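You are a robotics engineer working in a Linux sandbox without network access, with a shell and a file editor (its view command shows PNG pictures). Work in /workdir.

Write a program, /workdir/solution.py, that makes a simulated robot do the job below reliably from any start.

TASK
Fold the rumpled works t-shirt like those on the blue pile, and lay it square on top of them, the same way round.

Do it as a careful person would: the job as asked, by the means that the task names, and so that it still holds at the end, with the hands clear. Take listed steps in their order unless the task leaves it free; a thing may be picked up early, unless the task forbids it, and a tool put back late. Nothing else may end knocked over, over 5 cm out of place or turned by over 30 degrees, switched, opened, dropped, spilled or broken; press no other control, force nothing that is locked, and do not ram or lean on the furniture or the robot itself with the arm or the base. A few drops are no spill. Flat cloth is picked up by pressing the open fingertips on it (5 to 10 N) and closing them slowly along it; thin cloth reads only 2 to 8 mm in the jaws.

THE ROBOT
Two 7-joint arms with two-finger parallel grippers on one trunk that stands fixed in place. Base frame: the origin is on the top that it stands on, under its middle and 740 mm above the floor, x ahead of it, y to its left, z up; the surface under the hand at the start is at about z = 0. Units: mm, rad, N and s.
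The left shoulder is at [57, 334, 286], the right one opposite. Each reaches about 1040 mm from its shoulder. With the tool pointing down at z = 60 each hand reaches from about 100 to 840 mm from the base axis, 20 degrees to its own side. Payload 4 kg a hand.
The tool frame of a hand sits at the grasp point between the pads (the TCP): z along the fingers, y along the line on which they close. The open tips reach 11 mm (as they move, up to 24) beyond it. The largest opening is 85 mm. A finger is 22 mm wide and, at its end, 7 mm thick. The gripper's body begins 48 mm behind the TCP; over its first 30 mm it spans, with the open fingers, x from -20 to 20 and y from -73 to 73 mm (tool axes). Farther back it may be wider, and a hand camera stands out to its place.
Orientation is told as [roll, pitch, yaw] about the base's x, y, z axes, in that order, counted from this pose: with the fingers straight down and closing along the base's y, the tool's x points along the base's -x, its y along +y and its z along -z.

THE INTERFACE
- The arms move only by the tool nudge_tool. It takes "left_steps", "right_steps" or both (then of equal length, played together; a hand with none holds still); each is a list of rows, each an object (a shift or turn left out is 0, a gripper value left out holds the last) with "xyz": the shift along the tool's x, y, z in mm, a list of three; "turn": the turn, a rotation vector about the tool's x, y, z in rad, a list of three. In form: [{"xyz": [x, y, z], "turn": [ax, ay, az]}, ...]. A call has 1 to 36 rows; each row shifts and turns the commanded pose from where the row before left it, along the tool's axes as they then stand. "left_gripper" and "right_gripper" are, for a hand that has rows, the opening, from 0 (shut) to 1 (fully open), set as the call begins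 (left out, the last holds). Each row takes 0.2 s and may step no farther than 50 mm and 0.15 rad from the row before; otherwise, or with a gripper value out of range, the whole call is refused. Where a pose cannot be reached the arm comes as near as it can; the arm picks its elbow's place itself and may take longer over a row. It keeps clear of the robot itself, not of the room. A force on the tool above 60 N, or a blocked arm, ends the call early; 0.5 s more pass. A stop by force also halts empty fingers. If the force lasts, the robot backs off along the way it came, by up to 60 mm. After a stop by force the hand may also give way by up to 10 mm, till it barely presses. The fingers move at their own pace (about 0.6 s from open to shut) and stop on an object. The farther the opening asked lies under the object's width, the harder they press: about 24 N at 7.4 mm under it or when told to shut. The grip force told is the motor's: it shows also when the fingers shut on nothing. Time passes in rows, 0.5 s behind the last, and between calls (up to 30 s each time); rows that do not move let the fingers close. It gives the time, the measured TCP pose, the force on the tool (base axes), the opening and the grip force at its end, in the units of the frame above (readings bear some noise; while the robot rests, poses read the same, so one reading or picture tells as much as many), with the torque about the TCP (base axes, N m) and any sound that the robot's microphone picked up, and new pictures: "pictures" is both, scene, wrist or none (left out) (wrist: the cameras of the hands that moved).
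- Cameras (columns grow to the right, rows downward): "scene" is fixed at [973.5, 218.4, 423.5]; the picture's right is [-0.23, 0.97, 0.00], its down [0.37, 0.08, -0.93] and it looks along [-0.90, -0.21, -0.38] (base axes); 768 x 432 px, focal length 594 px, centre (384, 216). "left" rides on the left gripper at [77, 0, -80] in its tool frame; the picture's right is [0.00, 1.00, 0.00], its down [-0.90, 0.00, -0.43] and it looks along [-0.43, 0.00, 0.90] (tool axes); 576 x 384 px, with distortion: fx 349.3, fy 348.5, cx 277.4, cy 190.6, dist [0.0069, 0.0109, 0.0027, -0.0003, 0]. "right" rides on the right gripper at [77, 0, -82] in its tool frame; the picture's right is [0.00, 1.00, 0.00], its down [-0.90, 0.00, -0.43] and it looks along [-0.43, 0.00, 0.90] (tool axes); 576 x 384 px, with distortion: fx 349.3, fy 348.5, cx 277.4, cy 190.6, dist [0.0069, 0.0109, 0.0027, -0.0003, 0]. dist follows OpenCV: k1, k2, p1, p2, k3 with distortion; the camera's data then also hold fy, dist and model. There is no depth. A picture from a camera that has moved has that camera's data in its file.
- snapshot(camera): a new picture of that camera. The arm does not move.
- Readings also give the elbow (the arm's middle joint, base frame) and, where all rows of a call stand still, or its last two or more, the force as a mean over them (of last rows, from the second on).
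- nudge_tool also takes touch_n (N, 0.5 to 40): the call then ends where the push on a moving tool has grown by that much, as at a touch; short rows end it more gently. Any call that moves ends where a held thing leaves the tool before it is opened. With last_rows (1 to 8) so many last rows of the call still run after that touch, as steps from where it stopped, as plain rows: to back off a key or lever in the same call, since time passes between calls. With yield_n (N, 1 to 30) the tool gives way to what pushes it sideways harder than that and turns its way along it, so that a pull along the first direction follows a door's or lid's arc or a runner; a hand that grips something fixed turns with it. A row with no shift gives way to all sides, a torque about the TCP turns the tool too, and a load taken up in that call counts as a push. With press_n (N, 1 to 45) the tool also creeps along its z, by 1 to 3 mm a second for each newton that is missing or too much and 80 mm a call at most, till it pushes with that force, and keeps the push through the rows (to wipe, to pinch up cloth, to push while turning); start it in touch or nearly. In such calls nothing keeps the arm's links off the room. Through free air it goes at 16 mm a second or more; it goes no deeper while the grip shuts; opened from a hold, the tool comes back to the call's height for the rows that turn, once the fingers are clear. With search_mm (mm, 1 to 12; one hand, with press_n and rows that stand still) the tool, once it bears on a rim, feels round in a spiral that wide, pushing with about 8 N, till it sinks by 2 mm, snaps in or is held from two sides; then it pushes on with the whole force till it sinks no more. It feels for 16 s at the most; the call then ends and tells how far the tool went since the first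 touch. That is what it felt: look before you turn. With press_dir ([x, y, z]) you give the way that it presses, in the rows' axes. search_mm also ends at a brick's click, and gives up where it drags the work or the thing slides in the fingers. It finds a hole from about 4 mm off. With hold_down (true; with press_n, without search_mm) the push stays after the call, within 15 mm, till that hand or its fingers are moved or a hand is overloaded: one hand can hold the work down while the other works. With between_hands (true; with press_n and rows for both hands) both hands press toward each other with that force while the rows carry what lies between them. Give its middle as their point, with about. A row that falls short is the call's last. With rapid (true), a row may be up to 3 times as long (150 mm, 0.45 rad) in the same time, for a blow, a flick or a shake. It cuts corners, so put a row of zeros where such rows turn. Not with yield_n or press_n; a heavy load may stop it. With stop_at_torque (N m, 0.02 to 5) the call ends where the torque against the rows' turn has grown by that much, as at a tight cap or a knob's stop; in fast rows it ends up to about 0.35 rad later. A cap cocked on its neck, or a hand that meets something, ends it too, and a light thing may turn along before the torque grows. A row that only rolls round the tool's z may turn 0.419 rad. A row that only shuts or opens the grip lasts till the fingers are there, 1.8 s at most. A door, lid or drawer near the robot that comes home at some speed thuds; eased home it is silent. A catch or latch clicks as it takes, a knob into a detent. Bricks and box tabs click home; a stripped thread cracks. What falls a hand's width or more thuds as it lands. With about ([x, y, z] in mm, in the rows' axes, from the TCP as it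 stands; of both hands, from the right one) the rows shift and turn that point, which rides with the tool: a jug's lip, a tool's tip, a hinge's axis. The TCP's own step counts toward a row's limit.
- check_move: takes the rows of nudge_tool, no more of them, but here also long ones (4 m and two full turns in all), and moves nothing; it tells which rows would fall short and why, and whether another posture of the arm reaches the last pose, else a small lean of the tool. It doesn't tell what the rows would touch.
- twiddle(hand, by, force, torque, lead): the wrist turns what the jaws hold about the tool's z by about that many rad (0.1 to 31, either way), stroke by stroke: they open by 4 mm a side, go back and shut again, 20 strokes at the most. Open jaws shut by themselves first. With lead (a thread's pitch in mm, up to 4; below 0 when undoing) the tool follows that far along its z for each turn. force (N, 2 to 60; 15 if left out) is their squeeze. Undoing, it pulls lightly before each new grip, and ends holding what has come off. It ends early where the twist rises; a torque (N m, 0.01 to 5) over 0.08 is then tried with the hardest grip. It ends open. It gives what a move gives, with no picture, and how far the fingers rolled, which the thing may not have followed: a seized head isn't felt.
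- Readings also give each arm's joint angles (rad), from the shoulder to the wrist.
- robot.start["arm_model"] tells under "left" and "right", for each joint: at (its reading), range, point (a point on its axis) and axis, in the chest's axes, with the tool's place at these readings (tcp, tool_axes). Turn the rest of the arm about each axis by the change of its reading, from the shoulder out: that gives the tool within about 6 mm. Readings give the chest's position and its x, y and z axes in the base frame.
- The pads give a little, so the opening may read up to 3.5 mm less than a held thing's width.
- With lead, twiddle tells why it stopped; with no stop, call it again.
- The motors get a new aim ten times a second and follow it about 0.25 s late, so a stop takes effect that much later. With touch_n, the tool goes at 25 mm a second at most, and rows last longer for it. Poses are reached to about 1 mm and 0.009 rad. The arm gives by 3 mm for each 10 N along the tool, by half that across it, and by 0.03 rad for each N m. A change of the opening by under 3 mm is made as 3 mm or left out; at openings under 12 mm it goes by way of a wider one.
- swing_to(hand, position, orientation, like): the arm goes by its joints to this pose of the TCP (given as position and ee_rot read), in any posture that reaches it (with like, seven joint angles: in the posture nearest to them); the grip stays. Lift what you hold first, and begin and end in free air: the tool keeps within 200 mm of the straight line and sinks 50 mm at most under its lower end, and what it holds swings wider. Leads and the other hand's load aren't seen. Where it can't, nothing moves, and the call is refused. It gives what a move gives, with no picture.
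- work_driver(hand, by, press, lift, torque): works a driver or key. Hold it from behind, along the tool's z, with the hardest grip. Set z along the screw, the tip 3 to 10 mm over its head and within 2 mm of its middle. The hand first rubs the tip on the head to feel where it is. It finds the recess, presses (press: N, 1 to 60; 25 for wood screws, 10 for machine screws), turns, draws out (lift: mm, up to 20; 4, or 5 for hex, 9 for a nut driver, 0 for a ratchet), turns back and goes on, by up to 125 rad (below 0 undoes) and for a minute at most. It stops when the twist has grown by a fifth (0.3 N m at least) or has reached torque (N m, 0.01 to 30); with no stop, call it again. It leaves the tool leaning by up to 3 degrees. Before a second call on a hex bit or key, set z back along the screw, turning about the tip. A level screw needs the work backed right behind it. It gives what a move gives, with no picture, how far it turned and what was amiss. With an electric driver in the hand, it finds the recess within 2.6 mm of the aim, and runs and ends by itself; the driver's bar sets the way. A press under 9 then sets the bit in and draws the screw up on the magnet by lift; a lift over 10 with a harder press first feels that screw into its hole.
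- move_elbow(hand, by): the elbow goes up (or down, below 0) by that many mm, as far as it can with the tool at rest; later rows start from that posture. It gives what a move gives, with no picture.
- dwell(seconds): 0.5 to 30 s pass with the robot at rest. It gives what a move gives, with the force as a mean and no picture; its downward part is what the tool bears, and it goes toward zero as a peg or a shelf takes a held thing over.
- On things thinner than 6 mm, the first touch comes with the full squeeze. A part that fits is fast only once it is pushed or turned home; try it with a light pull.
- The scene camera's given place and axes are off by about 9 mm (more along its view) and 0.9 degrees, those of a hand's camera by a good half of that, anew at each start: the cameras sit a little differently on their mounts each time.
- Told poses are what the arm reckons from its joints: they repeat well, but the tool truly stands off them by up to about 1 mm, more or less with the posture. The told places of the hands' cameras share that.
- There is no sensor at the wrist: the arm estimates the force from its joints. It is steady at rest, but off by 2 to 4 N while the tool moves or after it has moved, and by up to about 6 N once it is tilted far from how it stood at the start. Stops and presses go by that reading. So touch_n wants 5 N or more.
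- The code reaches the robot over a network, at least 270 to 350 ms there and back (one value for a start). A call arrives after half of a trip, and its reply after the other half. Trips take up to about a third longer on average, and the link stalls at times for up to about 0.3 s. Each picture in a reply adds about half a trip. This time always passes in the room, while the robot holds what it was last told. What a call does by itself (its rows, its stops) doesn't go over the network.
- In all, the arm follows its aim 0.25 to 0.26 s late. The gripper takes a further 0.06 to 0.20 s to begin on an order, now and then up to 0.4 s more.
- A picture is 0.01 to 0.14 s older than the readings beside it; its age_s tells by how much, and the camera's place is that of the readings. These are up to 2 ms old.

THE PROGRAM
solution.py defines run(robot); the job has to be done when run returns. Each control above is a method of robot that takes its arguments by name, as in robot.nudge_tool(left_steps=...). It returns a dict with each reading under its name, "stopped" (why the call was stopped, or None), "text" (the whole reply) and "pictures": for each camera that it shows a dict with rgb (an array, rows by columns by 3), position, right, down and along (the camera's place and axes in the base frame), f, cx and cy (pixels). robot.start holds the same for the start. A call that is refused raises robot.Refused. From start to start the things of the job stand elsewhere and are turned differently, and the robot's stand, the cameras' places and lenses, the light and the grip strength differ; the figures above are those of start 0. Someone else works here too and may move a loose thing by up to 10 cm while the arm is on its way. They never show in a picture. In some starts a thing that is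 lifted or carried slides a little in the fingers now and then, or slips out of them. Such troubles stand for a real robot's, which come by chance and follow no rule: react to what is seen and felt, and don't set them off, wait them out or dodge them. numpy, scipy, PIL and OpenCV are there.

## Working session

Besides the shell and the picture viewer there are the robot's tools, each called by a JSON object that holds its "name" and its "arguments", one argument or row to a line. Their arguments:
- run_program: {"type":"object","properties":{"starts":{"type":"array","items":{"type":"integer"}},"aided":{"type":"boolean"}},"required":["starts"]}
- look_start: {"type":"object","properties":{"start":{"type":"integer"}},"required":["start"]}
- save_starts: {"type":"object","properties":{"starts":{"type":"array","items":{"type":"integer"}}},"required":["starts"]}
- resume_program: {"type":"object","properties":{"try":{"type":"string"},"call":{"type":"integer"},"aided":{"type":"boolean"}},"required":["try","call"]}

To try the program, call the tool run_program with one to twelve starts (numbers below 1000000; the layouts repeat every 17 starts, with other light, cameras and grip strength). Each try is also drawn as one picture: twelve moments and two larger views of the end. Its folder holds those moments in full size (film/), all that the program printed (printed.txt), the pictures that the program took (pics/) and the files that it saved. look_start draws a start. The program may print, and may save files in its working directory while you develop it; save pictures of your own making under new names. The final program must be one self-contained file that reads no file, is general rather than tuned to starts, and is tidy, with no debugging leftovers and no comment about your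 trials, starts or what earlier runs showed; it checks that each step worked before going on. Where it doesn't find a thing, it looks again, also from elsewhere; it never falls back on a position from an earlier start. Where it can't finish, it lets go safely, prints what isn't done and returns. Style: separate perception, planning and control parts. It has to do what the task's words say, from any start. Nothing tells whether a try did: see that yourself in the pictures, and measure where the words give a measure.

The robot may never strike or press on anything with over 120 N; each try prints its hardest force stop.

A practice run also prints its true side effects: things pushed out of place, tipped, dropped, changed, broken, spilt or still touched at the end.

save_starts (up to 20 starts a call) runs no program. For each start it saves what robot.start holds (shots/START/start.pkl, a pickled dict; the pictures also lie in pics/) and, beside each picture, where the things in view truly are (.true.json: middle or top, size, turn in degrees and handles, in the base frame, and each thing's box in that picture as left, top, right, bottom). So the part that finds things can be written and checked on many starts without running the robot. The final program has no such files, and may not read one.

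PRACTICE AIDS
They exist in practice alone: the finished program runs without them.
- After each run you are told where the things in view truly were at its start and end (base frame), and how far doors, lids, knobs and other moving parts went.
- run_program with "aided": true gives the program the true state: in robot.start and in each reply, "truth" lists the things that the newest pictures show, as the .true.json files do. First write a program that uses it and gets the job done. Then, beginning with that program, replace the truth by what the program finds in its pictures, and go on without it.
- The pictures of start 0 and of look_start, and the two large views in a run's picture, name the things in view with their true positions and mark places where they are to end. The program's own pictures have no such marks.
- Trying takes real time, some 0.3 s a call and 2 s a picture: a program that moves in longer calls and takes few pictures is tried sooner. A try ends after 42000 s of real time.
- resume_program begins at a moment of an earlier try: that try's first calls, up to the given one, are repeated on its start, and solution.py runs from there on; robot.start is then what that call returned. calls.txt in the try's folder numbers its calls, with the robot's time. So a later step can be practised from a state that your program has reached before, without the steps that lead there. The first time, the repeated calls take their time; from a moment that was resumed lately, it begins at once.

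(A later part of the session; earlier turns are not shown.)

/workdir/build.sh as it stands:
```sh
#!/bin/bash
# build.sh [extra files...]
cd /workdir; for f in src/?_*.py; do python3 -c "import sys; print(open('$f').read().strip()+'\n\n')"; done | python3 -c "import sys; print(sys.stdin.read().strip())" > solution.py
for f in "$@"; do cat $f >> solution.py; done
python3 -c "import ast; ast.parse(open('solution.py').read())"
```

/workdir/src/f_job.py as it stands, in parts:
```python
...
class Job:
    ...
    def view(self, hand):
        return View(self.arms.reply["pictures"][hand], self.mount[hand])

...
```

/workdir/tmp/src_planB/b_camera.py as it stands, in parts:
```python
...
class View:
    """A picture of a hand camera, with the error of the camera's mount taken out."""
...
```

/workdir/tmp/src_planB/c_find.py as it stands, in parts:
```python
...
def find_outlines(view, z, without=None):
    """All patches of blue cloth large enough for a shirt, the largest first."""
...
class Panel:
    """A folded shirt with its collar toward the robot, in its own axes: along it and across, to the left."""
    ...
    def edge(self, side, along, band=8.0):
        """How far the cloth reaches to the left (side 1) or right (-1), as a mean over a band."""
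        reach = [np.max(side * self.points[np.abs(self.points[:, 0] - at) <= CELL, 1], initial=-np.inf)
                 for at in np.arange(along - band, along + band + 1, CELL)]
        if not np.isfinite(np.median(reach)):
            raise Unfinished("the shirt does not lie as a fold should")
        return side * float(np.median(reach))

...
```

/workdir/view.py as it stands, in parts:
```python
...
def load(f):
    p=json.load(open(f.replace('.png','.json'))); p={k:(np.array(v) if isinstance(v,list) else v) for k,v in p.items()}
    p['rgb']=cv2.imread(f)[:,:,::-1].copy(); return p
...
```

View /workdir/tmp/m.png

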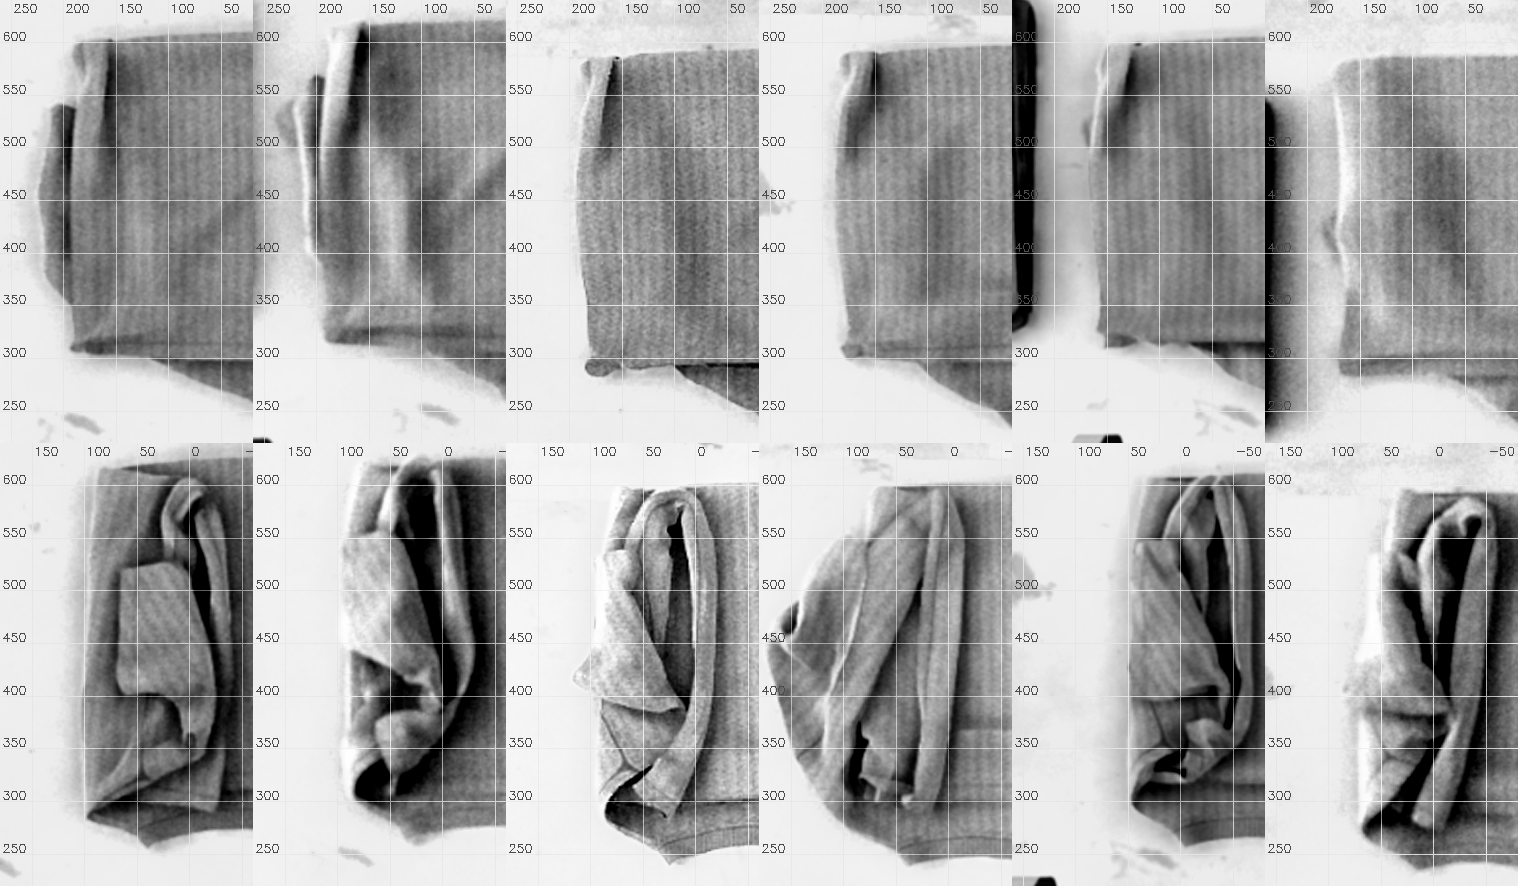

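```bash
cd /workdir && ./build.sh && cat > t4.py <<'E'
import glob, numpy as np, view, importlib, json
S=importlib.import_module('solution')
np.set_printoptions(precision=0,suppress=True,linewidth=200)
def H(d):
    F=sorted(glob.glob(d+'/pics/*_right.png'))
    if '009' in d: return F[7]
    hi=[f for f in F if view.load(f)['position'][2]>600]
    for f in hi[::-1]:
        o=[o for o in S.find_outlines(S.View(view.load(f)),8) if abs(o.middle[1])<200][0]
        if o.logo is None and np.ptp(o.points[:,1])>490 and o.fullness>0.8: return f
for d in sorted(glob.glob('runs/009*')+glob.glob('runs/014*')+glob.glob('runs/015*')):
    try:
        f=H(d); o=min(S.find_outlines(S.View(view.load(f)),8),key=lambda o:abs(o.middle[1])); p=S.Panel(o,8)
    except Exception as e: continue
    print(d[5:],'len %.0f'%p.length,'L',np.array([p.edge(1,p.collar+a,4)-p.neck for a in range(50,345,25)]),'mid-neck %.0f'%((p.left+p.right)/2-p.neck))
for k in (0,4,13):
    t=json.load(open(glob.glob(f'shots/{k}/pics/*scene.true.json')[0])); t=t.get('things',t) if isinstance(t,dict) else t
    print([(u['name'],u['centre'],u.get('size'),u.get('yaw')) for u in t if 'shirt' not in u['name']])
E
python3 t4.py
```

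```text
009_start0 len 376 L [178. 210. 245. 253. 267. 268. 270. 267. 263. 260. 246. 241.] mid-neck 3
009_start10 len 365 L [172. 239. 255. 279. 282. 276. 276. 275. 275. 275. 246. 248.] mid-neck 8
009_start11 len 374 L [168. 196. 234. 244. 246. 246. 246. 246. 243. 241. 237. 233.] mid-neck -1
009_start14 len 382 L [143. 180. 228. 249. 251. 258. 253. 253. 252. 251. 249. 246.] mid-neck 1
009_start15 len 374 L [174. 208. 238. 250. 256. 256. 258. 258. 264. 254. 242. 246.] mid-neck 0
009_start16 len 374 L [177. 222. 252. 260. 270. 277. 283. 283. 278. 276. 246. 248.] mid-neck 7
009_start2 len 370 L [175. 229. 251. 267. 271. 275. 281. 285. 293. 289. 249. 249.] mid-neck 7
009_start3 len 367 L [173. 204. 231. 250. 253. 260. 263. 262. 255. 246. 245. 246.] mid-neck 5
009_start5 len 374 L [178. 216. 244. 264. 270. 273. 277. 277. 273. 269. 251. 249.] mid-neck 7
009_start6 len 376 L [181. 226. 260. 278. 281. 289. 291. 284. 278. 268. 251. 249.] mid-neck 5
009_start8 len 380 L [153. 181. 245. 246. 252. 254. 255. 255. 252. 252. 252. 255.] mid-neck 11
009_start9 len 376 L [138. 166. 236. 238. 238. 242. 244. 242. 242. 240. 240. 238.] mid-neck 2
014_start0 len 360 L [228. 241. 243. 253. 263. 263. 264. 262. 254. 250. 245. 241.] mid-neck 1
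014_start12 len 362 L [142. 236. 232. 232. 234. 240. 242. 242. 240. 238. 238. 231.] mid-neck -2
014_start13 len 361 L [139. 240. 242. 238. 241. 245. 247. 246. 244. 242. 235. 235.] mid-neck 1
014_start16 len 360 L [235. 238. 240. 239. 243. 247. 248. 248. 246. 243. 241. 237.] mid-neck 2
014_start3 len 354 L [237. 243. 241. 243. 245. 251. 251. 250. 250. 250. 248. 242.] mid-neck 11
014_start6 len 364 L [148. 240. 240. 239. 243. 249. 251. 249. 249. 247. 245. 241.] mid-neck 2
014_start8 len 370 L [136. 244. 240. 238. 242. 246. 246. 246. 246. 244. 242. 236.] mid-neck -1
014_start9 len 361 L [142. 236. 239. 241. 245. 249. 251. 251. 248. 244. 240. 240.] mid-neck 2
015_start0 len 363 L [175. 249. 250. 272. 280. 280. 284. 282. 276. 271. 243. 245.] mid-neck 6
015_start13 len 365 L [144. 162. 175. 185. 191. 197. 205. 199. 180. 166. 150. 108.] mid-neck -64
015_start3 len 351 L [141. 244. 240. 242. 245. 247. 249. 250. 248. 246. 239. 239.] mid-neck 4
015_start4 len 360 L [231. 244. 238. 236. 238. 245. 247. 243. 244. 244. 246. 250.] mid-neck 6
015_start8 len 361 L [205. 245. 241. 246. 258. 260. 260. 262. 266. 270. 260. 234.] mid-neck -5
015_start9 len 356 L [233. 233. 234. 236. 239. 240. 244. 243. 243. 238. 235. 231.] mid-neck -3
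[]
[]
[]
```

```bash
cd /workdir; ls; cat build.sh; wc -l src/*; cat src/a_head.py src/b_camera.py src/c_find.py
```

```text
__pycache__
air.py
build.sh
dev.py
dry.py
dry2.py
exp8.py
exp9.py
kin.py
lib.py
mont.py
nth.sh
pics
runs
shots
show.sh
sim2d.py
solution.py
src
start0
t2.py
t3.py
t4.py
t5.py
t_arm.py
t_cal.py
t_find.py
t_plan.py
tmp
var.py
view.py
#!/bin/bash
# build.sh [extra files...]
cd /workdir; for f in src/?_*.py; do python3 -c "import sys; print(open('$f').read().strip()+'\n\n')"; done | python3 -c "import sys; print(sys.stdin.read().strip())" > solution.py
for f in "$@"; do cat $f >> solution.py; done
python3 -c "import ast; ast.parse(open('solution.py').read())"
   47 src/a_head.py
  103 src/b_camera.py
  161 src/c_find.py
  296 src/d_plan.py
  121 src/e_control.py
  149 src/f_job.py
  877 total
"""Fold the rumpled t-shirt like those on the blue pile and lay it on top of them.

The neck is lifted off the hem; the shirt is hung up by the hem and draped into a half fold,
face down. It is hung up by one side and draped face up, with the other side turned under.
Hung up by that new fold, it is draped on the pile, which turns the second side under.

Base frame throughout; mm, degrees, N and s.
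"""
from dataclasses import dataclass
from itertools import combinations

import cv2
import numpy as np
from scipy.optimize import least_squares
from scipy.spatial.transform import Rotation

HANDS = ("left", "right")
SIDE = {"left": 1, "right": -1}
UP = np.array([0.0, 0.0, 1.0])

SHIRT_WIDTH = 492.0
SHIRT_LENGTH = 667.0


class Unfinished(Exception):
    """The job cannot be carried on; the text says why."""


def unit(vector):
    return np.asarray(vector, float) / np.linalg.norm(vector)


def bearing(vector):
    return float(np.degrees(np.arctan2(vector[1], vector[0])))


def direction(angle):
    return np.array([np.cos(np.radians(angle)), np.sin(np.radians(angle))])


def leftward(vector):
    return np.array([-vector[1], vector[0]])


def at_height(point, z):
    return np.array([point[0], point[1], z], float)


# ======================================================================================
# Perception
# ======================================================================================

CELL = 2.0
MAP_X = np.arange(50.0, 800.0, CELL)
MAP_Y = np.arange(-640.0, 800.0, CELL)
MAP = np.stack(np.meshgrid(MAP_X, MAP_Y, indexing="ij"), -1)
BLUE = 0.14


def map_points(cells):
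    """Base x, y of map cells given as (column, row)."""
    cells = np.reshape(cells, (-1, 2))
    return np.c_[MAP_X[0] + CELL * cells[:, 1], MAP_Y[0] + CELL * cells[:, 0]]


def blueness(rgb):
    rgb = rgb.astype(np.float32)
    return (rgb[..., 2] - rgb[..., 0]) / (rgb[..., 2] + rgb[..., 0] + 20)


class View:
    """A picture of a hand camera, with the error of the camera's mount taken out."""

    def __init__(self, picture, mount=np.zeros(6)):
        told = np.array([picture["right"], picture["down"], picture["along"]], float).T
        self.picture = picture
        self.axes = told @ Rotation.from_rotvec(mount[:3]).as_matrix()
        self.origin = np.asarray(picture["position"], float) + told @ mount[3:]

    def overhead(self, z):
        """The picture thrown onto the map at height z, and the cells that it truly shows."""
        picture = self.picture
        local = (np.dstack([MAP, np.full(MAP.shape[:2], z)]) - self.origin) @ self.axes
        depth = np.maximum(local[..., 2], 1.0)
        x, y = np.clip(local[..., 0] / depth, -2, 2), np.clip(local[..., 1] / depth, -2, 2)
        k1, k2, p1, p2, k3 = picture.get("dist", np.zeros(5))
        r = x * x + y * y
        gain = 1 + r * (k1 + r * (k2 + r * k3))
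        column = picture["cx"] + picture["f"] * (x * gain + 2 * p1 * x * y + p2 * (r + 2 * x * x))
        row = picture["cy"] + picture.get("fy", picture["f"]) * (y * gain + p1 * (r + 2 * y * y) + 2 * p2 * x * y)
        rows, columns = picture["rgb"].shape[:2]
        fingers = (y > 0.13) & (np.abs(x) > 0.27)
        seen = (column > 1) & (column < columns - 2) & (row > 1) & (row < rows - 2) & (r < 1.2) & ~fingers
        rgb = cv2.remap(picture["rgb"], column.astype(np.float32), row.astype(np.float32), cv2.INTER_LINEAR)
        return rgb, seen


def detail(rgb):
    """Fine structure of a picture, freed of grain and of the light's slow changes."""
    grey = np.log(rgb.astype(np.float32).mean(2) + 10)
    return cv2.GaussianBlur(grey, (0, 0), 1.2) - cv2.GaussianBlur(grey, (0, 0), 6)


def shared_marks(first, second):
    """Marks found in both of two overhead pictures: their places in each, and if they are on cloth."""
    grey = [np.clip(128 + 500 * detail(rgb), 0, 255).astype(np.uint8) for rgb, _ in (first, second)]
    common = cv2.erode((first[1] & second[1]).astype(np.uint8), np.ones((25, 25), np.uint8))
    marks = cv2.goodFeaturesToTrack(grey[0], 150, 0.01, 8, mask=common, blockSize=7)
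    if marks is None:
        return np.zeros((0, 2)), np.zeros((0, 2)), np.zeros(0, bool)
    flow = dict(winSize=(21, 21), maxLevel=2)
    there, found, _ = cv2.calcOpticalFlowPyrLK(grey[0], grey[1], marks, None, **flow)
    back, returned, _ = cv2.calcOpticalFlowPyrLK(grey[1], grey[0], there, None, **flow)
    good = (found & returned).ravel().astype(bool) & (np.linalg.norm(back - marks, axis=2).ravel() < 0.5)
    cloth = cv2.dilate((blueness(first[0]) > BLUE).astype(np.uint8), np.ones((31, 31), np.uint8))
    cells = marks[good, 0].astype(int)
    return map_points(marks[good]), map_points(there[good]), cloth[cells[:, 1], cells[:, 0]] > 0


def calibrate(pictures):
    """The turn and shift of a camera on its mount that make its pictures agree with each other."""
    mount = np.zeros(6)
    spread = np.array([0.008] * 3 + [5.0] * 3)
    for softness in (3.0, 1.0, 1.0):
        views = [View(picture, mount) for picture in pictures]
        maps = [view.overhead(10.0) for view in views]
        pairs = []
        for i, j in combinations(range(len(views)), 2):
            here, there, on_cloth = shared_marks(maps[i], maps[j])
            rays = [(np.c_[points, np.full(len(points), 10.0)] - views[k].origin) @ views[k].axes
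                    for k, points in ((i, here), (j, there))]
            pairs.append((i, j, rays, np.where(on_cloth, 20.0, 0.0), np.where(on_cloth, 20.0, 0.5)))

        def misfit(scaled):
            tried = [View(picture, scaled * spread) for picture in pictures]
            errors = [scaled]
            for i, j, rays, height, leeway in pairs:
                slopes, hits = [], []
                for view, local in zip((tried[i], tried[j]), rays):
                    ray = local @ view.axes.T
                    slopes.append(ray[:, :2] / ray[:, 2:])
                    hits.append(view.origin[:2] + slopes[-1] * (height - view.origin[2])[:, None])
                gap, parallax = hits[0] - hits[1], (slopes[0] - slopes[1]) * leeway[:, None]
                lift = (gap * parallax).sum(1) / (1 + (parallax ** 2).sum(1))
                errors += [(gap - parallax * lift[:, None]).ravel(), lift]
            return np.concatenate(errors)

        mount = least_squares(misfit, mount / spread, loss="cauchy", f_scale=softness).x * spread
    return mount


class Outline:
    """The border of a patch of blue cloth on the map."""

    def __init__(self, mask, seen, rgb):
        border = max(cv2.findContours(mask, cv2.RETR_EXTERNAL, cv2.CHAIN_APPROX_NONE)[0], key=len)
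        self.points = map_points(border)
        self.mask = cv2.fillPoly(np.zeros_like(mask), [border], 1) > 0
        self.area = self.mask.sum() * CELL ** 2
        self.middle = MAP[self.mask].mean(0)
        self.fullness = self.area / np.prod(cv2.minAreaRect(self.points.astype(np.float32))[1])
        self.whole = bool(seen[cv2.dilate(mask, np.ones((5, 5), np.uint8)) > 0].all())
        inner = cv2.erode(self.mask.astype(np.uint8), np.ones((9, 9), np.uint8)) > 0
        red = rgb[..., 0].astype(float)
        white = MAP[inner & (blueness(rgb) < 1.5 * BLUE) & (red > 1.7 * np.median(red[self.mask]))]
        self.logo = white.mean(0) if len(white) > 200 else None


def find_outlines(view, z, without=None):
    """All patches of blue cloth large enough for a shirt, the largest first."""
    rgb, seen = view.overhead(z)
    blue = (blueness(cv2.GaussianBlur(rgb, (0, 0), 0.6)) > BLUE) & seen
    if without is not None:
        blue &= ~without
    count, labels, stats, _ = cv2.connectedComponentsWithStats(cv2.medianBlur(blue.astype(np.uint8), 3))
    large = [i for i in range(1, count) if stats[i, cv2.CC_STAT_AREA] * CELL ** 2 > 30000]
    return sorted((Outline((labels == i).astype(np.uint8), seen, rgb) for i in large), key=lambda o: -o.area)


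def fit_line(points):
    """A point on the line through the points, its direction, and their scatter about it."""
    middle = points.mean(0)
    _, spread, axes = np.linalg.svd(points - middle, full_matrices=False)
    return middle, axes[0], spread[1] / np.sqrt(len(points))


class Panel:
    """A folded shirt with its collar toward the robot, in its own axes: along it and across, to the left."""

    def __init__(self, outline, z):
        self.outline, self.z = outline, z
        self.axes = np.eye(2)
        for _ in range(3):
            along, across = self.local(outline.points).T
            far = across[along > along.max() - 50]
            rim = (along > along.max() - 50) & (np.abs(across - (far.min() + far.max()) / 2) < 0.38 * np.ptp(far))
            line = fit_line(outline.points[rim])[1]
            self.axes = np.array([-leftward(line), line]) * np.sign(line[1])
        self.points = self.local(outline.points)
        self.heading = bearing(self.axes[0])
        self.fold = float(np.median(self.points[rim, 0]))
        self.collar = float(self.points[:, 0].min())
        self.length = self.fold - self.collar
        self.left, self.right = (self.edge(side, self.fold - 40, 15) for side in (1, -1))
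        self.width = self.left - self.right
        tips = self.points[self.points[:, 0] < self.collar + 16, 1]
        self.neck = (tips.min() + tips.max()) / 2

    def local(self, points):
        return np.asarray(points) @ self.axes.T

    def place(self, along, across):
        return np.array([along, across]) @ self.axes

    def edge(self, side, along, band=8.0):
        """How far the cloth reaches to the left (side 1) or right (-1), as a mean over a band."""
        reach = [np.max(side * self.points[np.abs(self.points[:, 0] - at) <= CELL, 1], initial=-np.inf)
                 for at in np.arange(along - band, along + band + 1, CELL)]
        if not np.isfinite(np.median(reach)):
            raise Unfinished("the shirt does not lie as a fold should")
        return side * float(np.median(reach))

    def footprint(self, margin):
        return cv2.distanceTransform((~self.outline.mask).astype(np.uint8), cv2.DIST_L2, 3) * CELL <= margin


def surface_height(main, others, outline):
    """The height at which the pictures agree best on what lies within an outline."""
    region = cv2.erode(outline.mask.astype(np.uint8), np.ones((31, 31), np.uint8)) > 0
    heights = np.arange(9.0, 100.0, 3.0)
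    agreement = []
    for z in heights:
        first = detail(main.overhead(z)[0])
        maps = [view.overhead(z) for view in others]
        agreement.append(sum(np.sum((first * detail(rgb))[region & seen]) for rgb, seen in maps))
    return float(heights[np.argmax(agreement)])


def find_pile(view, z):
    """The outline that is a square stack of folded shirts with the print up, or None."""
    stacks = [o for o in find_outlines(view, z) if o.fullness > 0.85 and o.logo is not None]
    return max(stacks, key=lambda o: o.fullness, default=None)


@dataclass
class Hem:
    corners: dict           # hand -> the corner on its side
    across: np.ndarray      # from the right corner to the left one
    width: float


def square_corners(outline):
    """Corners of an outline where two straight edges meet about squarely: (place, its two edges, fault)."""
    points, reach = outline.points, 22
    found = []
    for i in range(len(points)):
        ends = points[i - reach] - points[i], points[(i + reach) % len(points)] - points[i]
        if abs(ends[0] @ ends[1]) >= 0.5 * np.linalg.norm(ends[0]) * np.linalg.norm(ends[1]):
            continue
        lines = [fit_line(points[(i + sign * np.arange(4, reach + 1)) % len(points)]) for sign in (-1, 1)]
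        edges = [line if line @ end > 0 else -line for (_, line, _), end in zip(lines, ends)]
        if abs(edges[0] @ edges[1]) > 0.55:
            continue
        place = lines[0][0] + edges[0] * np.linalg.solve(np.array(edges).T, lines[1][0] - lines[0][0])[0]
        inside = np.round((place + 12 * (edges[0] + edges[1]) - MAP[0, 0]) / CELL).astype(int)
        inside = np.clip(inside, 0, np.array(MAP.shape[:2]) - 1)
        if np.linalg.norm(place - points[i]) < 8 and outline.mask[tuple(inside)]:
            found.append((place, edges, lines[0][2] + lines[1][2] + 4 * abs(edges[0] @ edges[1])))
    corners = []
    for corner in sorted(found, key=lambda c: c[2]):
        if all(np.linalg.norm(corner[0] - other[0]) > 25 for other in corners):
            corners.append(corner)
    return corners


def find_hem(outline):
    """The hem: two square corners a shirt's width apart whose edges point at each other."""
    best, least = None, 12.0
    for pair in combinations(square_corners(outline), 2):
        left, right = sorted(pair, key=lambda corner: -corner[0][1])
        width = np.linalg.norm(left[0] - right[0])
        across = (left[0] - right[0]) / width
        away = -leftward(across)
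        fault = abs(width - SHIRT_WIDTH) / 10 + left[2] + right[2]
        for hand, (_, edges, _) in (("left", left), ("right", right)):
            rim, seam = sorted(edges, key=lambda edge: SIDE[hand] * edge @ across)
            fault += 6 * np.linalg.norm(SIDE[hand] * rim + across) + 3 * np.linalg.norm(seam - away)
        if fault < least:
            best, least = Hem({"left": left[0], "right": right[0]}, across, width), fault
    return best


def find_neck(outline, hem):
    """The left rim of the bunch that lies out over the hem, a little in from its tip; None if the hem is free."""
    beyond = (outline.points - hem.corners["left"]) @ leftward(hem.across)
    if beyond.max() < 35:
        return None
    rim = outline.points[np.abs(beyond - max(beyond.max() - 50, 20)) < 6]
    return rim[np.argmax(rim @ hem.across)]


def still_there(view, outline, point, z):
    """Whether a close picture shows the cloth round a point where the outline has it."""
    rgb, seen = view.overhead(z)
    blue = blueness(rgb) > BLUE
    lit = rgb.mean(2) > 0.6 * np.median(rgb.mean(2)[seen])
    depth = [cv2.distanceTransform(m.astype(np.uint8), cv2.DIST_L2, 3) * CELL for m in (outline.mask, ~outline.mask)]
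    close = seen & (np.linalg.norm(MAP - point, axis=2) < 70)
    wrong = (blue & (depth[1] > 14)) | (~blue & lit & (depth[0] > 14))
    return np.sum(wrong & close) < 0.06 * max(close.sum(), 1)
```

```bash
cd /workdir; cat src/d_plan.py src/e_control.py
```

```text
# ======================================================================================
# Planning
#
# A pose is (x, y, z, yaw, pitch, twist). Its place is that of the tip: the point beyond the
# fingers at which held cloth has bent away from them. Pitch leans the fingers along their
# closing line, toward yaw + 90; twist leans them about that line, toward yaw.
# ======================================================================================

TIP = 38.0
FINGERS_DOWN = Rotation.from_matrix(np.diag([-1.0, 1.0, -1.0]))
SHOULDER = {hand: np.array([57.0, 334.0 * SIDE[hand], 286.0]) for hand in HANDS}
UPPER_ARM, FOREARM, WRIST_TO_TIP = 421.0, 314.0, 309.0 + TIP
CAMERA_PLACE, CAMERA_TILT = np.array([77.0, 0.0, -81.0 - TIP]), 25.5

BEND = 15.0         # a fold takes up this much cloth
SLEEVE = 125.0      # a sleeve hangs less than this far under the shirt's side
UNROLLS = 25.0      # a crease that has been pinched and hung comes to lie this much farther out


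def rotation(poses):
    return Rotation.from_euler("ZXY", np.asarray(poses)[..., 3:] * [1, 1, -1], degrees=True) * FINGERS_DOWN


def tool_centre(poses):
    return np.asarray(poses)[..., :3] - TIP * pointing(poses)


def pose_at(point, z, yaw=180.0):
    return np.array([point[0], point[1], z, yaw, 0.0, 0.0])


def raised(pose, by):
    return pose + np.r_[UP * by, 0, 0, 0]


def camera_pose(place, yaw=180.0, tilt=0.0):
    """The pose that puts the hand's camera at a place, looking down; tilt turns its view toward the fingers."""
    angles = [yaw, 0.0, tilt - CAMERA_TILT]
    return np.r_[place - rotation(np.r_[0, 0, 0, angles]).apply(CAMERA_PLACE), angles]


def viewpoint(middle, height=670.0):
    """A pose from which a shirt shows whole, clear of the fingers, with the wrist clear of the trunk."""
    aim = middle[0] - 105
    x = max(aim, 320.0)
    return camera_pose(np.array([x, middle[1], height]), tilt=np.degrees(np.arctan2(x - aim, height)))


def pointing(poses):
    yaw, pitch, twist = np.radians(np.asarray(poses)[..., 3:]).T
    ahead, aside = np.sin(twist), np.cos(twist) * np.sin(pitch)
    return np.stack([ahead * np.cos(yaw) - aside * np.sin(yaw), ahead * np.sin(yaw) + aside * np.cos(yaw),
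                     -np.cos(twist) * np.cos(pitch)], -1)


def strain(hand, poses, leeway=0.0):
    """By how much poses overstretch the arm, fold it too tightly or overbend its wrist."""
    fingers = pointing(poses)
    wrist = np.asarray(poses)[..., :3] - WRIST_TO_TIP * fingers - SHOULDER[hand]
    span = np.linalg.norm(wrist, axis=-1)
    relief = np.arccos(np.clip((span ** 2 + FOREARM ** 2 - UPPER_ARM ** 2) / (2 * span * FOREARM), -1, 1))
    bend = np.arccos(np.clip((wrist * fingers).sum(-1) / span, -1, 1)) - relief
    return np.maximum(np.abs(span - 498) - 214 - leeway, 0) + 200 * np.maximum(bend - 1.75, 0)


def posture(hand, pose):
    """Joint angles, roughly, that reach a pose with the elbow up and no joint near its end."""
    wrist = pose[:3] - WRIST_TO_TIP * pointing(pose) - SHOULDER[hand]
    span = min(np.linalg.norm(wrist), UPPER_ARM + FOREARM - 1)
    turn = -SIDE[hand] * np.radians(bearing(wrist))
    lean = np.arctan2(np.hypot(*wrist[:2]), wrist[2]) - np.arccos((span ** 2 + UPPER_ARM ** 2 - FOREARM ** 2) / (2 * span * UPPER_ARM))
    elbow = np.arccos((span ** 2 - UPPER_ARM ** 2 - FOREARM ** 2) / (2 * UPPER_ARM * FOREARM))
    roll = -SIDE[hand] * np.radians(pose[3] - 180) - turn
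    return np.clip([turn, lean, 0, elbow, 0, min(np.pi - lean - elbow, 1.9), roll], -3, 3).tolist()


def arm_points(hand, poses):
    """Points along the arm and the hand for each pose, with the elbow up."""
    wrist = poses[:, :3] - WRIST_TO_TIP * pointing(poses)
    span = np.linalg.norm(wrist - SHOULDER[hand], axis=1)[:, None]
    out = (wrist - SHOULDER[hand]) / span
    up = (UP - out * out[:, 2:]) / np.sqrt(1 - out[:, 2:] ** 2)
    along = np.minimum((span ** 2 + UPPER_ARM ** 2 - FOREARM ** 2) / (2 * span), UPPER_ARM)
    elbow = SHOULDER[hand] + out * along + up * np.sqrt(UPPER_ARM ** 2 - along ** 2)
    joints = [SHOULDER[hand] + 0 * wrist, elbow, wrist, tool_centre(poses)]
    return np.concatenate([np.linspace(a, b, 6, endpoint=False) for a, b in zip(joints, joints[1:])])


def crowding(paths):
    """By how much the arms come too near each other, pose by pose."""
    left, right = (arm_points(hand, paths[hand]) for hand in HANDS)
    return np.maximum(TUNE["clear"] - np.sqrt(((left[:, None] - right) ** 2).sum(-1).min((0, 1))), 0)


def routes(starts, tips, yaw, pitch):
    """Poses through each hand's tips, in step with the other's, that end at a given yaw and pitch.

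    The hands lean smoothly, and no more than the reach of their arms and the room between them need.
    """
    corners = np.array([np.vstack([starts[hand][:3], tips[hand]]) for hand in tips]).swapaxes(0, 1)
    places = np.concatenate([np.linspace(a, b, 2 + int(np.linalg.norm(b - a, axis=1).max() / 50))[1:]
                             for a, b in zip(corners, corners[1:])])
    legs = np.linalg.norm(np.diff(np.concatenate([corners[:1], places]), axis=0), axis=2).max(1) + 5
    turned = np.minimum(np.cumsum(legs) / min(legs.sum(), 500), 1)
    upright = {hand: np.c_[places[:, i], starts[hand][3] + (yaw[hand] - starts[hand][3]) * turned]
               for i, hand in enumerate(tips)}

    def paths(leans):
        return {hand: np.c_[upright[hand], lean] for hand, lean in zip(tips, leans.reshape(len(tips), -1, 2))}

    def misfit(leans, together):
        tried = paths(leans)
        errors = [crowding(tried) / 5] if together else []
        for hand, poses in tried.items():
            change = np.diff(np.vstack([starts[hand][4:], poses[:, 4:]]), axis=0) * np.sqrt(50 / legs)[:, None]
            errors += [poses[:, 4] / 45, poses[:, 5] / 12, change.ravel() / 5, strain(hand, poses) / 2,
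                       (poses[-1:, 4] - pitch[hand]) / 4]
        return np.concatenate(errors)

    guess = []
    for hand, poses in upright.items():
        sideways = ((poses[:, :2] - SHOULDER[hand][:2]) * direction(poses[:, 3] + 90).T).sum(1)
        guess.append(np.c_[np.degrees(np.arctan2(sideways, 400)), np.zeros(len(poses))])
    leans = np.ravel(guess)
    for together in (False, True)[:len(tips)]:
        leans = least_squares(misfit, leans + 1, args=(together,), ftol=1e-3, max_nfev=60).x
    return paths(leans)


def timed(paths, step, ramp):
    """Paths of equal length, cut into rows of 0.2 s that ease in and out and keep within a row's limits."""
    needs = []
    for path in paths.values():
        turns = rotation(path)
        needs += [np.linalg.norm(np.diff(path[:, :3], axis=0), axis=1) / step,
                  np.linalg.norm(np.diff(tool_centre(path), axis=0), axis=1) / 48.5,
                  (turns[:-1].inv() * turns[1:]).magnitude() / 0.143]
    clock = np.r_[0, np.cumsum(np.max(needs, axis=0) + 1e-6)]
    speeds = np.zeros(0)
    while speeds.sum() < clock[-1]:
        row = np.arange(1, len(speeds) + 2)
        speeds = np.minimum(1, np.minimum(row, row[::-1]) / ramp)
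    times = np.cumsum(speeds) / speeds.sum() * clock[-1]
    return {hand: np.array([np.interp(times, clock, column) for column in path.T]).T for hand, path in paths.items()}


def finger_reach(opening):
    """How far the ends of the fingers lie beyond the tool's centre."""
    return float(np.interp(opening, [0, 16, 30, 43, 50, 60, 70, 85], [24, 23.8, 23, 21.5, 20.3, 18.3, 15.8, 11]))


@dataclass
class Grip:
    """A pinch: the open fingers press on the cloth and rise as they shut, so that they stay at its level."""
    point: np.ndarray
    yaw: float
    opening: float
    level: float
    rises: bool = True

    def pose(self, hand):
        for twist in sorted(range(-36, 37, 2), key=abs):
            pose = np.r_[self.point + direction(self.yaw) * np.clip(twist / 2, -6, 6),
                         self.level + 11 * abs(np.sin(np.radians(twist))), self.yaw, 0, twist]
            pose[:3] += (TIP - finger_reach(self.opening)) * pointing(pose)
            if not strain(hand, pose, leeway=10):
                return pose
        raise Unfinished(f"the {hand} hand cannot reach its place on the shirt")

    def above(self, hand, height):
        pose = raised(self.pose(hand), height)
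        return routes({hand: pose}, {hand: pose[:3]}, {hand: pose[3]}, {hand: 0})[hand][-1]

    def shut(self, hand):
        pose = self.pose(hand)
        return pose - np.r_[pointing(pose) * (22.3 - finger_reach(self.opening) if self.rises else 1), 0, 0, 0]


def level_for(plies):
    return 0.9 * plies - 1.1


def neck_grip(rim, hem):
    return {"right": Grip(rim - 35 * hem.across, 90 + bearing(hem.across), 85, 19, rises=False)}


def hem_grips(hem):
    away = -leftward(hem.across)
    return {hand: Grip(hem.corners[hand] - SIDE[hand] * 17 * hem.across + 14 * away,
                       180 - SIDE[hand] * 90 + bearing(away), 50, level_for(2)) for hand in HANDS}


def side_grips(sheet):
    """At the left side of the half fold: at the fold, and behind the shoulder together with the rolled sleeve."""
    along = {"right": sheet.collar + TUNE["near_1"], "left": sheet.fold - 28}
    outer = sheet.edge(1, along["right"])
    inner = min(sheet.neck + SHIRT_WIDTH / 2, sheet.left + 5, outer + 5) - TUNE["deep_1"]
    opening = float(np.clip(outer + 12 - inner, 56, 85))
    return {hand: Grip(sheet.place(along[hand], inner + opening / 2), 180 + sheet.heading, opening, level_for(4))
            for hand in HANDS}


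def crease_grips(sheet):
    """At the crease of the first side: at the fold, and just far enough from the collar to take the hem too."""
    hem = 2 * sheet.length - SHIRT_LENGTH
    along = {"right": sheet.collar + np.clip(hem + TUNE["near_2"], 72, 125), "left": sheet.fold - TUNE["far_2"]}
    return {hand: Grip(sheet.place(along[hand], sheet.edge(1, along[hand]) - TUNE["in_2"]), 180 + sheet.heading, TUNE["open_2"], level_for(8))
            for hand in HANDS}


def drape(hang, top, lead, lag, over, rest):
    """The way of the tips, as (distance, height), that lays a hanging sheet down and doubles it back.

    The fold comes to lie at distance 0 and the tips end at -top. The free end trails them by `lag`
    as it lands, and stays there; the rest is laid down at 45 degrees, out and back.
    """
    touch = lag - (hang - top - BEND)
    turn = max(over, touch)
    return np.array([(touch - lead, hang + lead), (turn, hang - turn + touch), (turn - 15, top + 10),
                     (-0.6 * top, 0.48 * top), (-top, rest)])


def spread_out(way, onward, anchors, floor=0.0):
    """The tips of each hand along a way of (distance, height), given where each one's line has distance 0."""
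    return {hand: np.c_[anchor + np.outer(way[:, 0], onward), floor + way[:, 1]] for hand, anchor in anchors.items()}


def folded_size(pile):
    """Length and width to fold to; the thickness of the cloth at the folds is allowed for."""
    return pile.length + 6, pile.width + 4


@dataclass
class Lay:
    """A sheet's way from the pinch, in stages: up till it hangs free, then down; and how the hands draw out of it."""
    lift: list
    down: list
    away: np.ndarray


def plan_lay(grips, hoist, tips, yaw, pitch):
    """Hoist holds two points for each hand, half way up and right up; tips holds the drape."""
    starts = {hand: grip.shut(hand) for hand, grip in grips.items()}
    paths = routes(starts, {hand: np.vstack([starts[hand][:3] + 60 * UP, hoist[hand], tips[hand]]) for hand in grips}, yaw, pitch)
    stops = (hoist["left"][0], tips["left"][0], tips["left"][2])
    cuts = [1 + int(np.argmin(np.linalg.norm(paths["left"][:, :3] - stop, axis=1))) for stop in stops]
    stages = [dict(zip(paths, parts)) for parts in zip(*(np.split(path, cuts) for path in paths.values()))]
    return Lay(stages[:2], stages[2:], 8 * unit((tips["left"][-1] - tips["left"][-2])[:2]))


def plan_half_fold(grips, pile):
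    fold = min(585.0, pile.place(pile.fold, pile.neck)[0] + 14)
    middle = min(-50.0, pile.outline.points[:, 1].min() - 305)
    span = np.linalg.norm(grips["left"].point - grips["right"].point) - 3
    anchors = {hand: np.array([fold, middle + SIDE[hand] * span / 2]) for hand in HANDS}
    hang = SHIRT_LENGTH - 26
    way = drape(hang, hang - folded_size(pile)[0] - BEND, lead=57, lag=TUNE["lag_h"], over=30, rest=5)
    hoist = spread_out(np.array([(390 - fold, 365), (400 - fold, way[0, 1])]), direction(0), anchors)
    return plan_lay(grips, hoist, spread_out(way, direction(0), anchors), {"left": 90, "right": 270}, dict.fromkeys(HANDS, 0))


def plan_first_side(sheet, grips, pile):
    """Turn the left side over onto the back, in a low arc that leaves the rest lying."""
    crease = folded_size(pile)[1] / 2 - TUNE["unrolls"]
    grip = grips["left"]
    pinched = sheet.local(grip.point)[1] - sheet.neck
    held, dragged = pinched - grip.opening / 2, grip.opening / 2 - 8
    travel = pinched - (dragged + 2 * crease - held + 2)
    flap = held - crease
    way = np.array([(0.06 * travel, 0.38 * flap), (0.35 * travel, 0.85 * flap), (0.7 * travel, 0.76 * flap), (travel, 18)])
    tips = spread_out(way, -sheet.axes[1], {hand: grip.point for hand, grip in grips.items()})
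    paths = routes({hand: grip.shut(hand) for hand, grip in grips.items()}, tips,
                   {hand: grip.yaw for hand, grip in grips.items()}, dict.fromkeys(HANDS, 0))
    return Lay([], [paths], -20 * sheet.axes[1])


def plan_last_drape(sheet, grips, pile):
    """Hung up by its crease, the shirt is draped on the pile, face up and with its second side turned under."""
    to_middle = np.mean([sheet.local(grip.point)[1] for grip in grips.values()]) + TUNE["in_2"] - 16 - sheet.neck
    half = folded_size(pile)[1] / 2
    way = drape(to_middle + SHIRT_WIDTH / 2, to_middle + half, lead=SLEEVE, lag=TUNE["lag_2"], over=0, rest=TUNE["rest_2"])
    shift = (pile.collar + pile.fold - sheet.collar - sheet.fold) / 2
    anchors = {hand: pile.place(sheet.local(grip.point)[0] + shift, (pile.left + pile.right) / 2 + half)
               for hand, grip in grips.items()}
    tips = spread_out(way, pile.axes[1], anchors, pile.z + 6)
    hoist = {hand: np.array([at_height(grip.point, 0.7 * tips[hand][0, 2]),
                             at_height(grip.point + 0.25 * (tips[hand][0, :2] - grip.point), tips[hand][0, 2])])
             for hand, grip in grips.items()}
    return plan_lay(grips, hoist, tips, dict.fromkeys(HANDS, 180 + pile.heading), dict.fromkeys(HANDS, -TUNE["pitch_2"]))


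def plan_neck(grip, hem):
    away = -leftward(hem.across)
    tips = [at_height(grip.point + away * by, z) for by, z in ((60, 92), (180, 127), (290, 85))]
    return Lay([], [routes({"right": grip.shut("right")}, {"right": tips}, {"right": grip.yaw}, {"right": 0})], np.zeros(2))

# ======================================================================================
# Control
# ======================================================================================

ROWS_PER_CALL = 36
FULL_OPENING = 85.0


class Arms:
    """Moves the hands along planned poses, and keeps track of what was commanded."""

    def __init__(self, robot):
        self.robot = robot
        self.reply = robot.start
        self.pose = {}
        self.commanded = {}

    def measured(self, hand):
        return (np.array(self.reply[hand + "_position"], float),
                Rotation.from_euler("xyz", self.reply[hand + "_ee_rot"]) * FINGERS_DOWN)

    def swing(self, hand, pose):
        """Take an empty hand to a pose by the arm's joints, into the posture that leaves it the most freedom."""
        self.reply = self.robot.swing_to(hand=hand, position=tool_centre(pose).tolist(), like=posture(hand, pose),
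                                         orientation=(rotation(pose) * FINGERS_DOWN.inv()).as_euler("xyz").tolist())
        self.commanded[hand] = tool_centre(pose), rotation(pose)
        self.follow({hand: pose[None]})

    def steps(self, hand, poses):
        place, turn = self.commanded[hand]
        rows = []
        for pose in poses:
            shift = turn.inv().apply(tool_centre(pose) - place)
            spin = (turn.inv() * rotation(pose)).as_rotvec()
            shift *= min(1, 49.9 / (np.linalg.norm(shift) + 1e-9))
            spin *= min(1, 0.149 / (np.linalg.norm(spin) + 1e-9))
            rows.append({"xyz": shift.tolist(), "turn": spin.tolist()})
            place, turn = place + turn.apply(shift), turn * Rotation.from_rotvec(spin)
        self.commanded[hand] = place, turn
        return rows

    def play(self, rows, opening=None, pictures=False):
        """Run rows of poses for one hand or both, going on after a row that fell short; True if they arrived."""
        count = len(next(iter(rows.values())))
        first = mishaps = 0
        while first < count:
            part = {hand: poses[first:first + ROWS_PER_CALL] for hand, poses in rows.items()}
            orders = {hand + "_steps": self.steps(hand, poses) for hand, poses in part.items()}
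            for hand, width in (opening or {}).items():
                orders[hand + "_gripper"] = width / FULL_OPENING
            if pictures and first + ROWS_PER_CALL >= count:
                orders["pictures"] = "wrist"
            self.reply = self.robot.nudge_tool(**orders)
            if self.follow(part):
                first += ROWS_PER_CALL
                continue
            mishaps += 1
            if mishaps > 5 or "force" in (self.reply["stopped"] or ""):
                return False
            first = min(first + 1 + self.nearest_row(part), count - 1)
        return True

    def offsets(self, hand, poses):
        place, turn = self.measured(hand)
        return np.linalg.norm(tool_centre(poses) - place, axis=1) + 60 * (rotation(poses).inv() * turn).magnitude()

    def nearest_row(self, rows):
        return int(np.argmin(sum(self.offsets(hand, poses) for hand, poses in rows.items())))

    def follow(self, rows):
        """Note where the last call left the hands; True if that is at the end of its rows."""
        arrived = all(self.offsets(hand, poses)[-1] < 9 for hand, poses in rows.items())
        for hand, poses in rows.items():
            self.pose[hand] = poses[-1 if arrived else self.nearest_row(rows)]
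            if not arrived or self.reply["stopped"] or f"{hand} hand out of reach" in self.reply["text"]:
                self.commanded[hand] = self.measured(hand)
        return arrived

    def move(self, paths, step=48.0, ramp=1, rest=0, **how):
        """Go through lists of poses, of equal length for both hands, and rest for some rows."""
        fine = {}
        for hand, path in paths.items():
            nodes = np.vstack([self.pose[hand], path])
            fine[hand] = np.vstack([nodes[:1]] + [np.linspace(a, b, 5)[1:] for a, b in zip(nodes, nodes[1:])])
        rows = timed(fine, step, ramp)
        return self.play({hand: np.vstack([poses] + [poses[-1:]] * rest) for hand, poses in rows.items()}, **how)

    def travel(self, targets, **how):
        """Take empty hands to poses, one after the other; one that cannot swing there goes straight, well above the table."""
        for hand, target in targets.items():
            try:
                self.swing(hand, target)
            except self.robot.Refused:
                via = np.linspace(self.pose[hand], target, 6)[1:]
                via[:-1, 2] = np.maximum(via[:-1, 2], 160)
                self.move({hand: via})
        if not self.move({hand: [target] for hand, target in targets.items()}, rest=1, **how):
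            raise Unfinished("an arm was held up on its way")

    def carry(self, paths, rest=0):
        """Lead held cloth through poses; True if the hands arrived and still hold it."""
        return self.move(paths, step=45, ramp=3, rest=rest) and all(map(self.holding, paths))

    def holding(self, hand):
        return self.reply[hand + "_grip_width"] > 0.8

    def pinch(self, grips):
        """From above the grips: go down, shut, and tell whether every hand has cloth."""
        self.move({hand: [grip.pose(hand)] for hand, grip in grips.items()}, ramp=3,
                  opening={hand: grip.opening for hand, grip in grips.items()})
        self.play({hand: self.pose[hand][None] for hand in grips}, opening=dict.fromkeys(grips, 18))
        self.play({hand: grip.shut(hand)[None] for hand, grip in grips.items()}, opening=dict.fromkeys(grips, 0))
        return all(map(self.holding, grips))

    def release(self, hands, away=(0.0, 0.0)):
        """Open a little, draw the fingers out of the cloth and rise."""
        way = [(0, 0), (0.5, 4), (1, 15), (1.2, 45), (1.2, 90)]
        rows = np.array([np.r_[share * np.asarray(away), z, 0, 0, 0] for share, z in way])
        self.play({hand: self.pose[hand] + rows for hand in hands}, opening=dict.fromkeys(hands, 30))
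```

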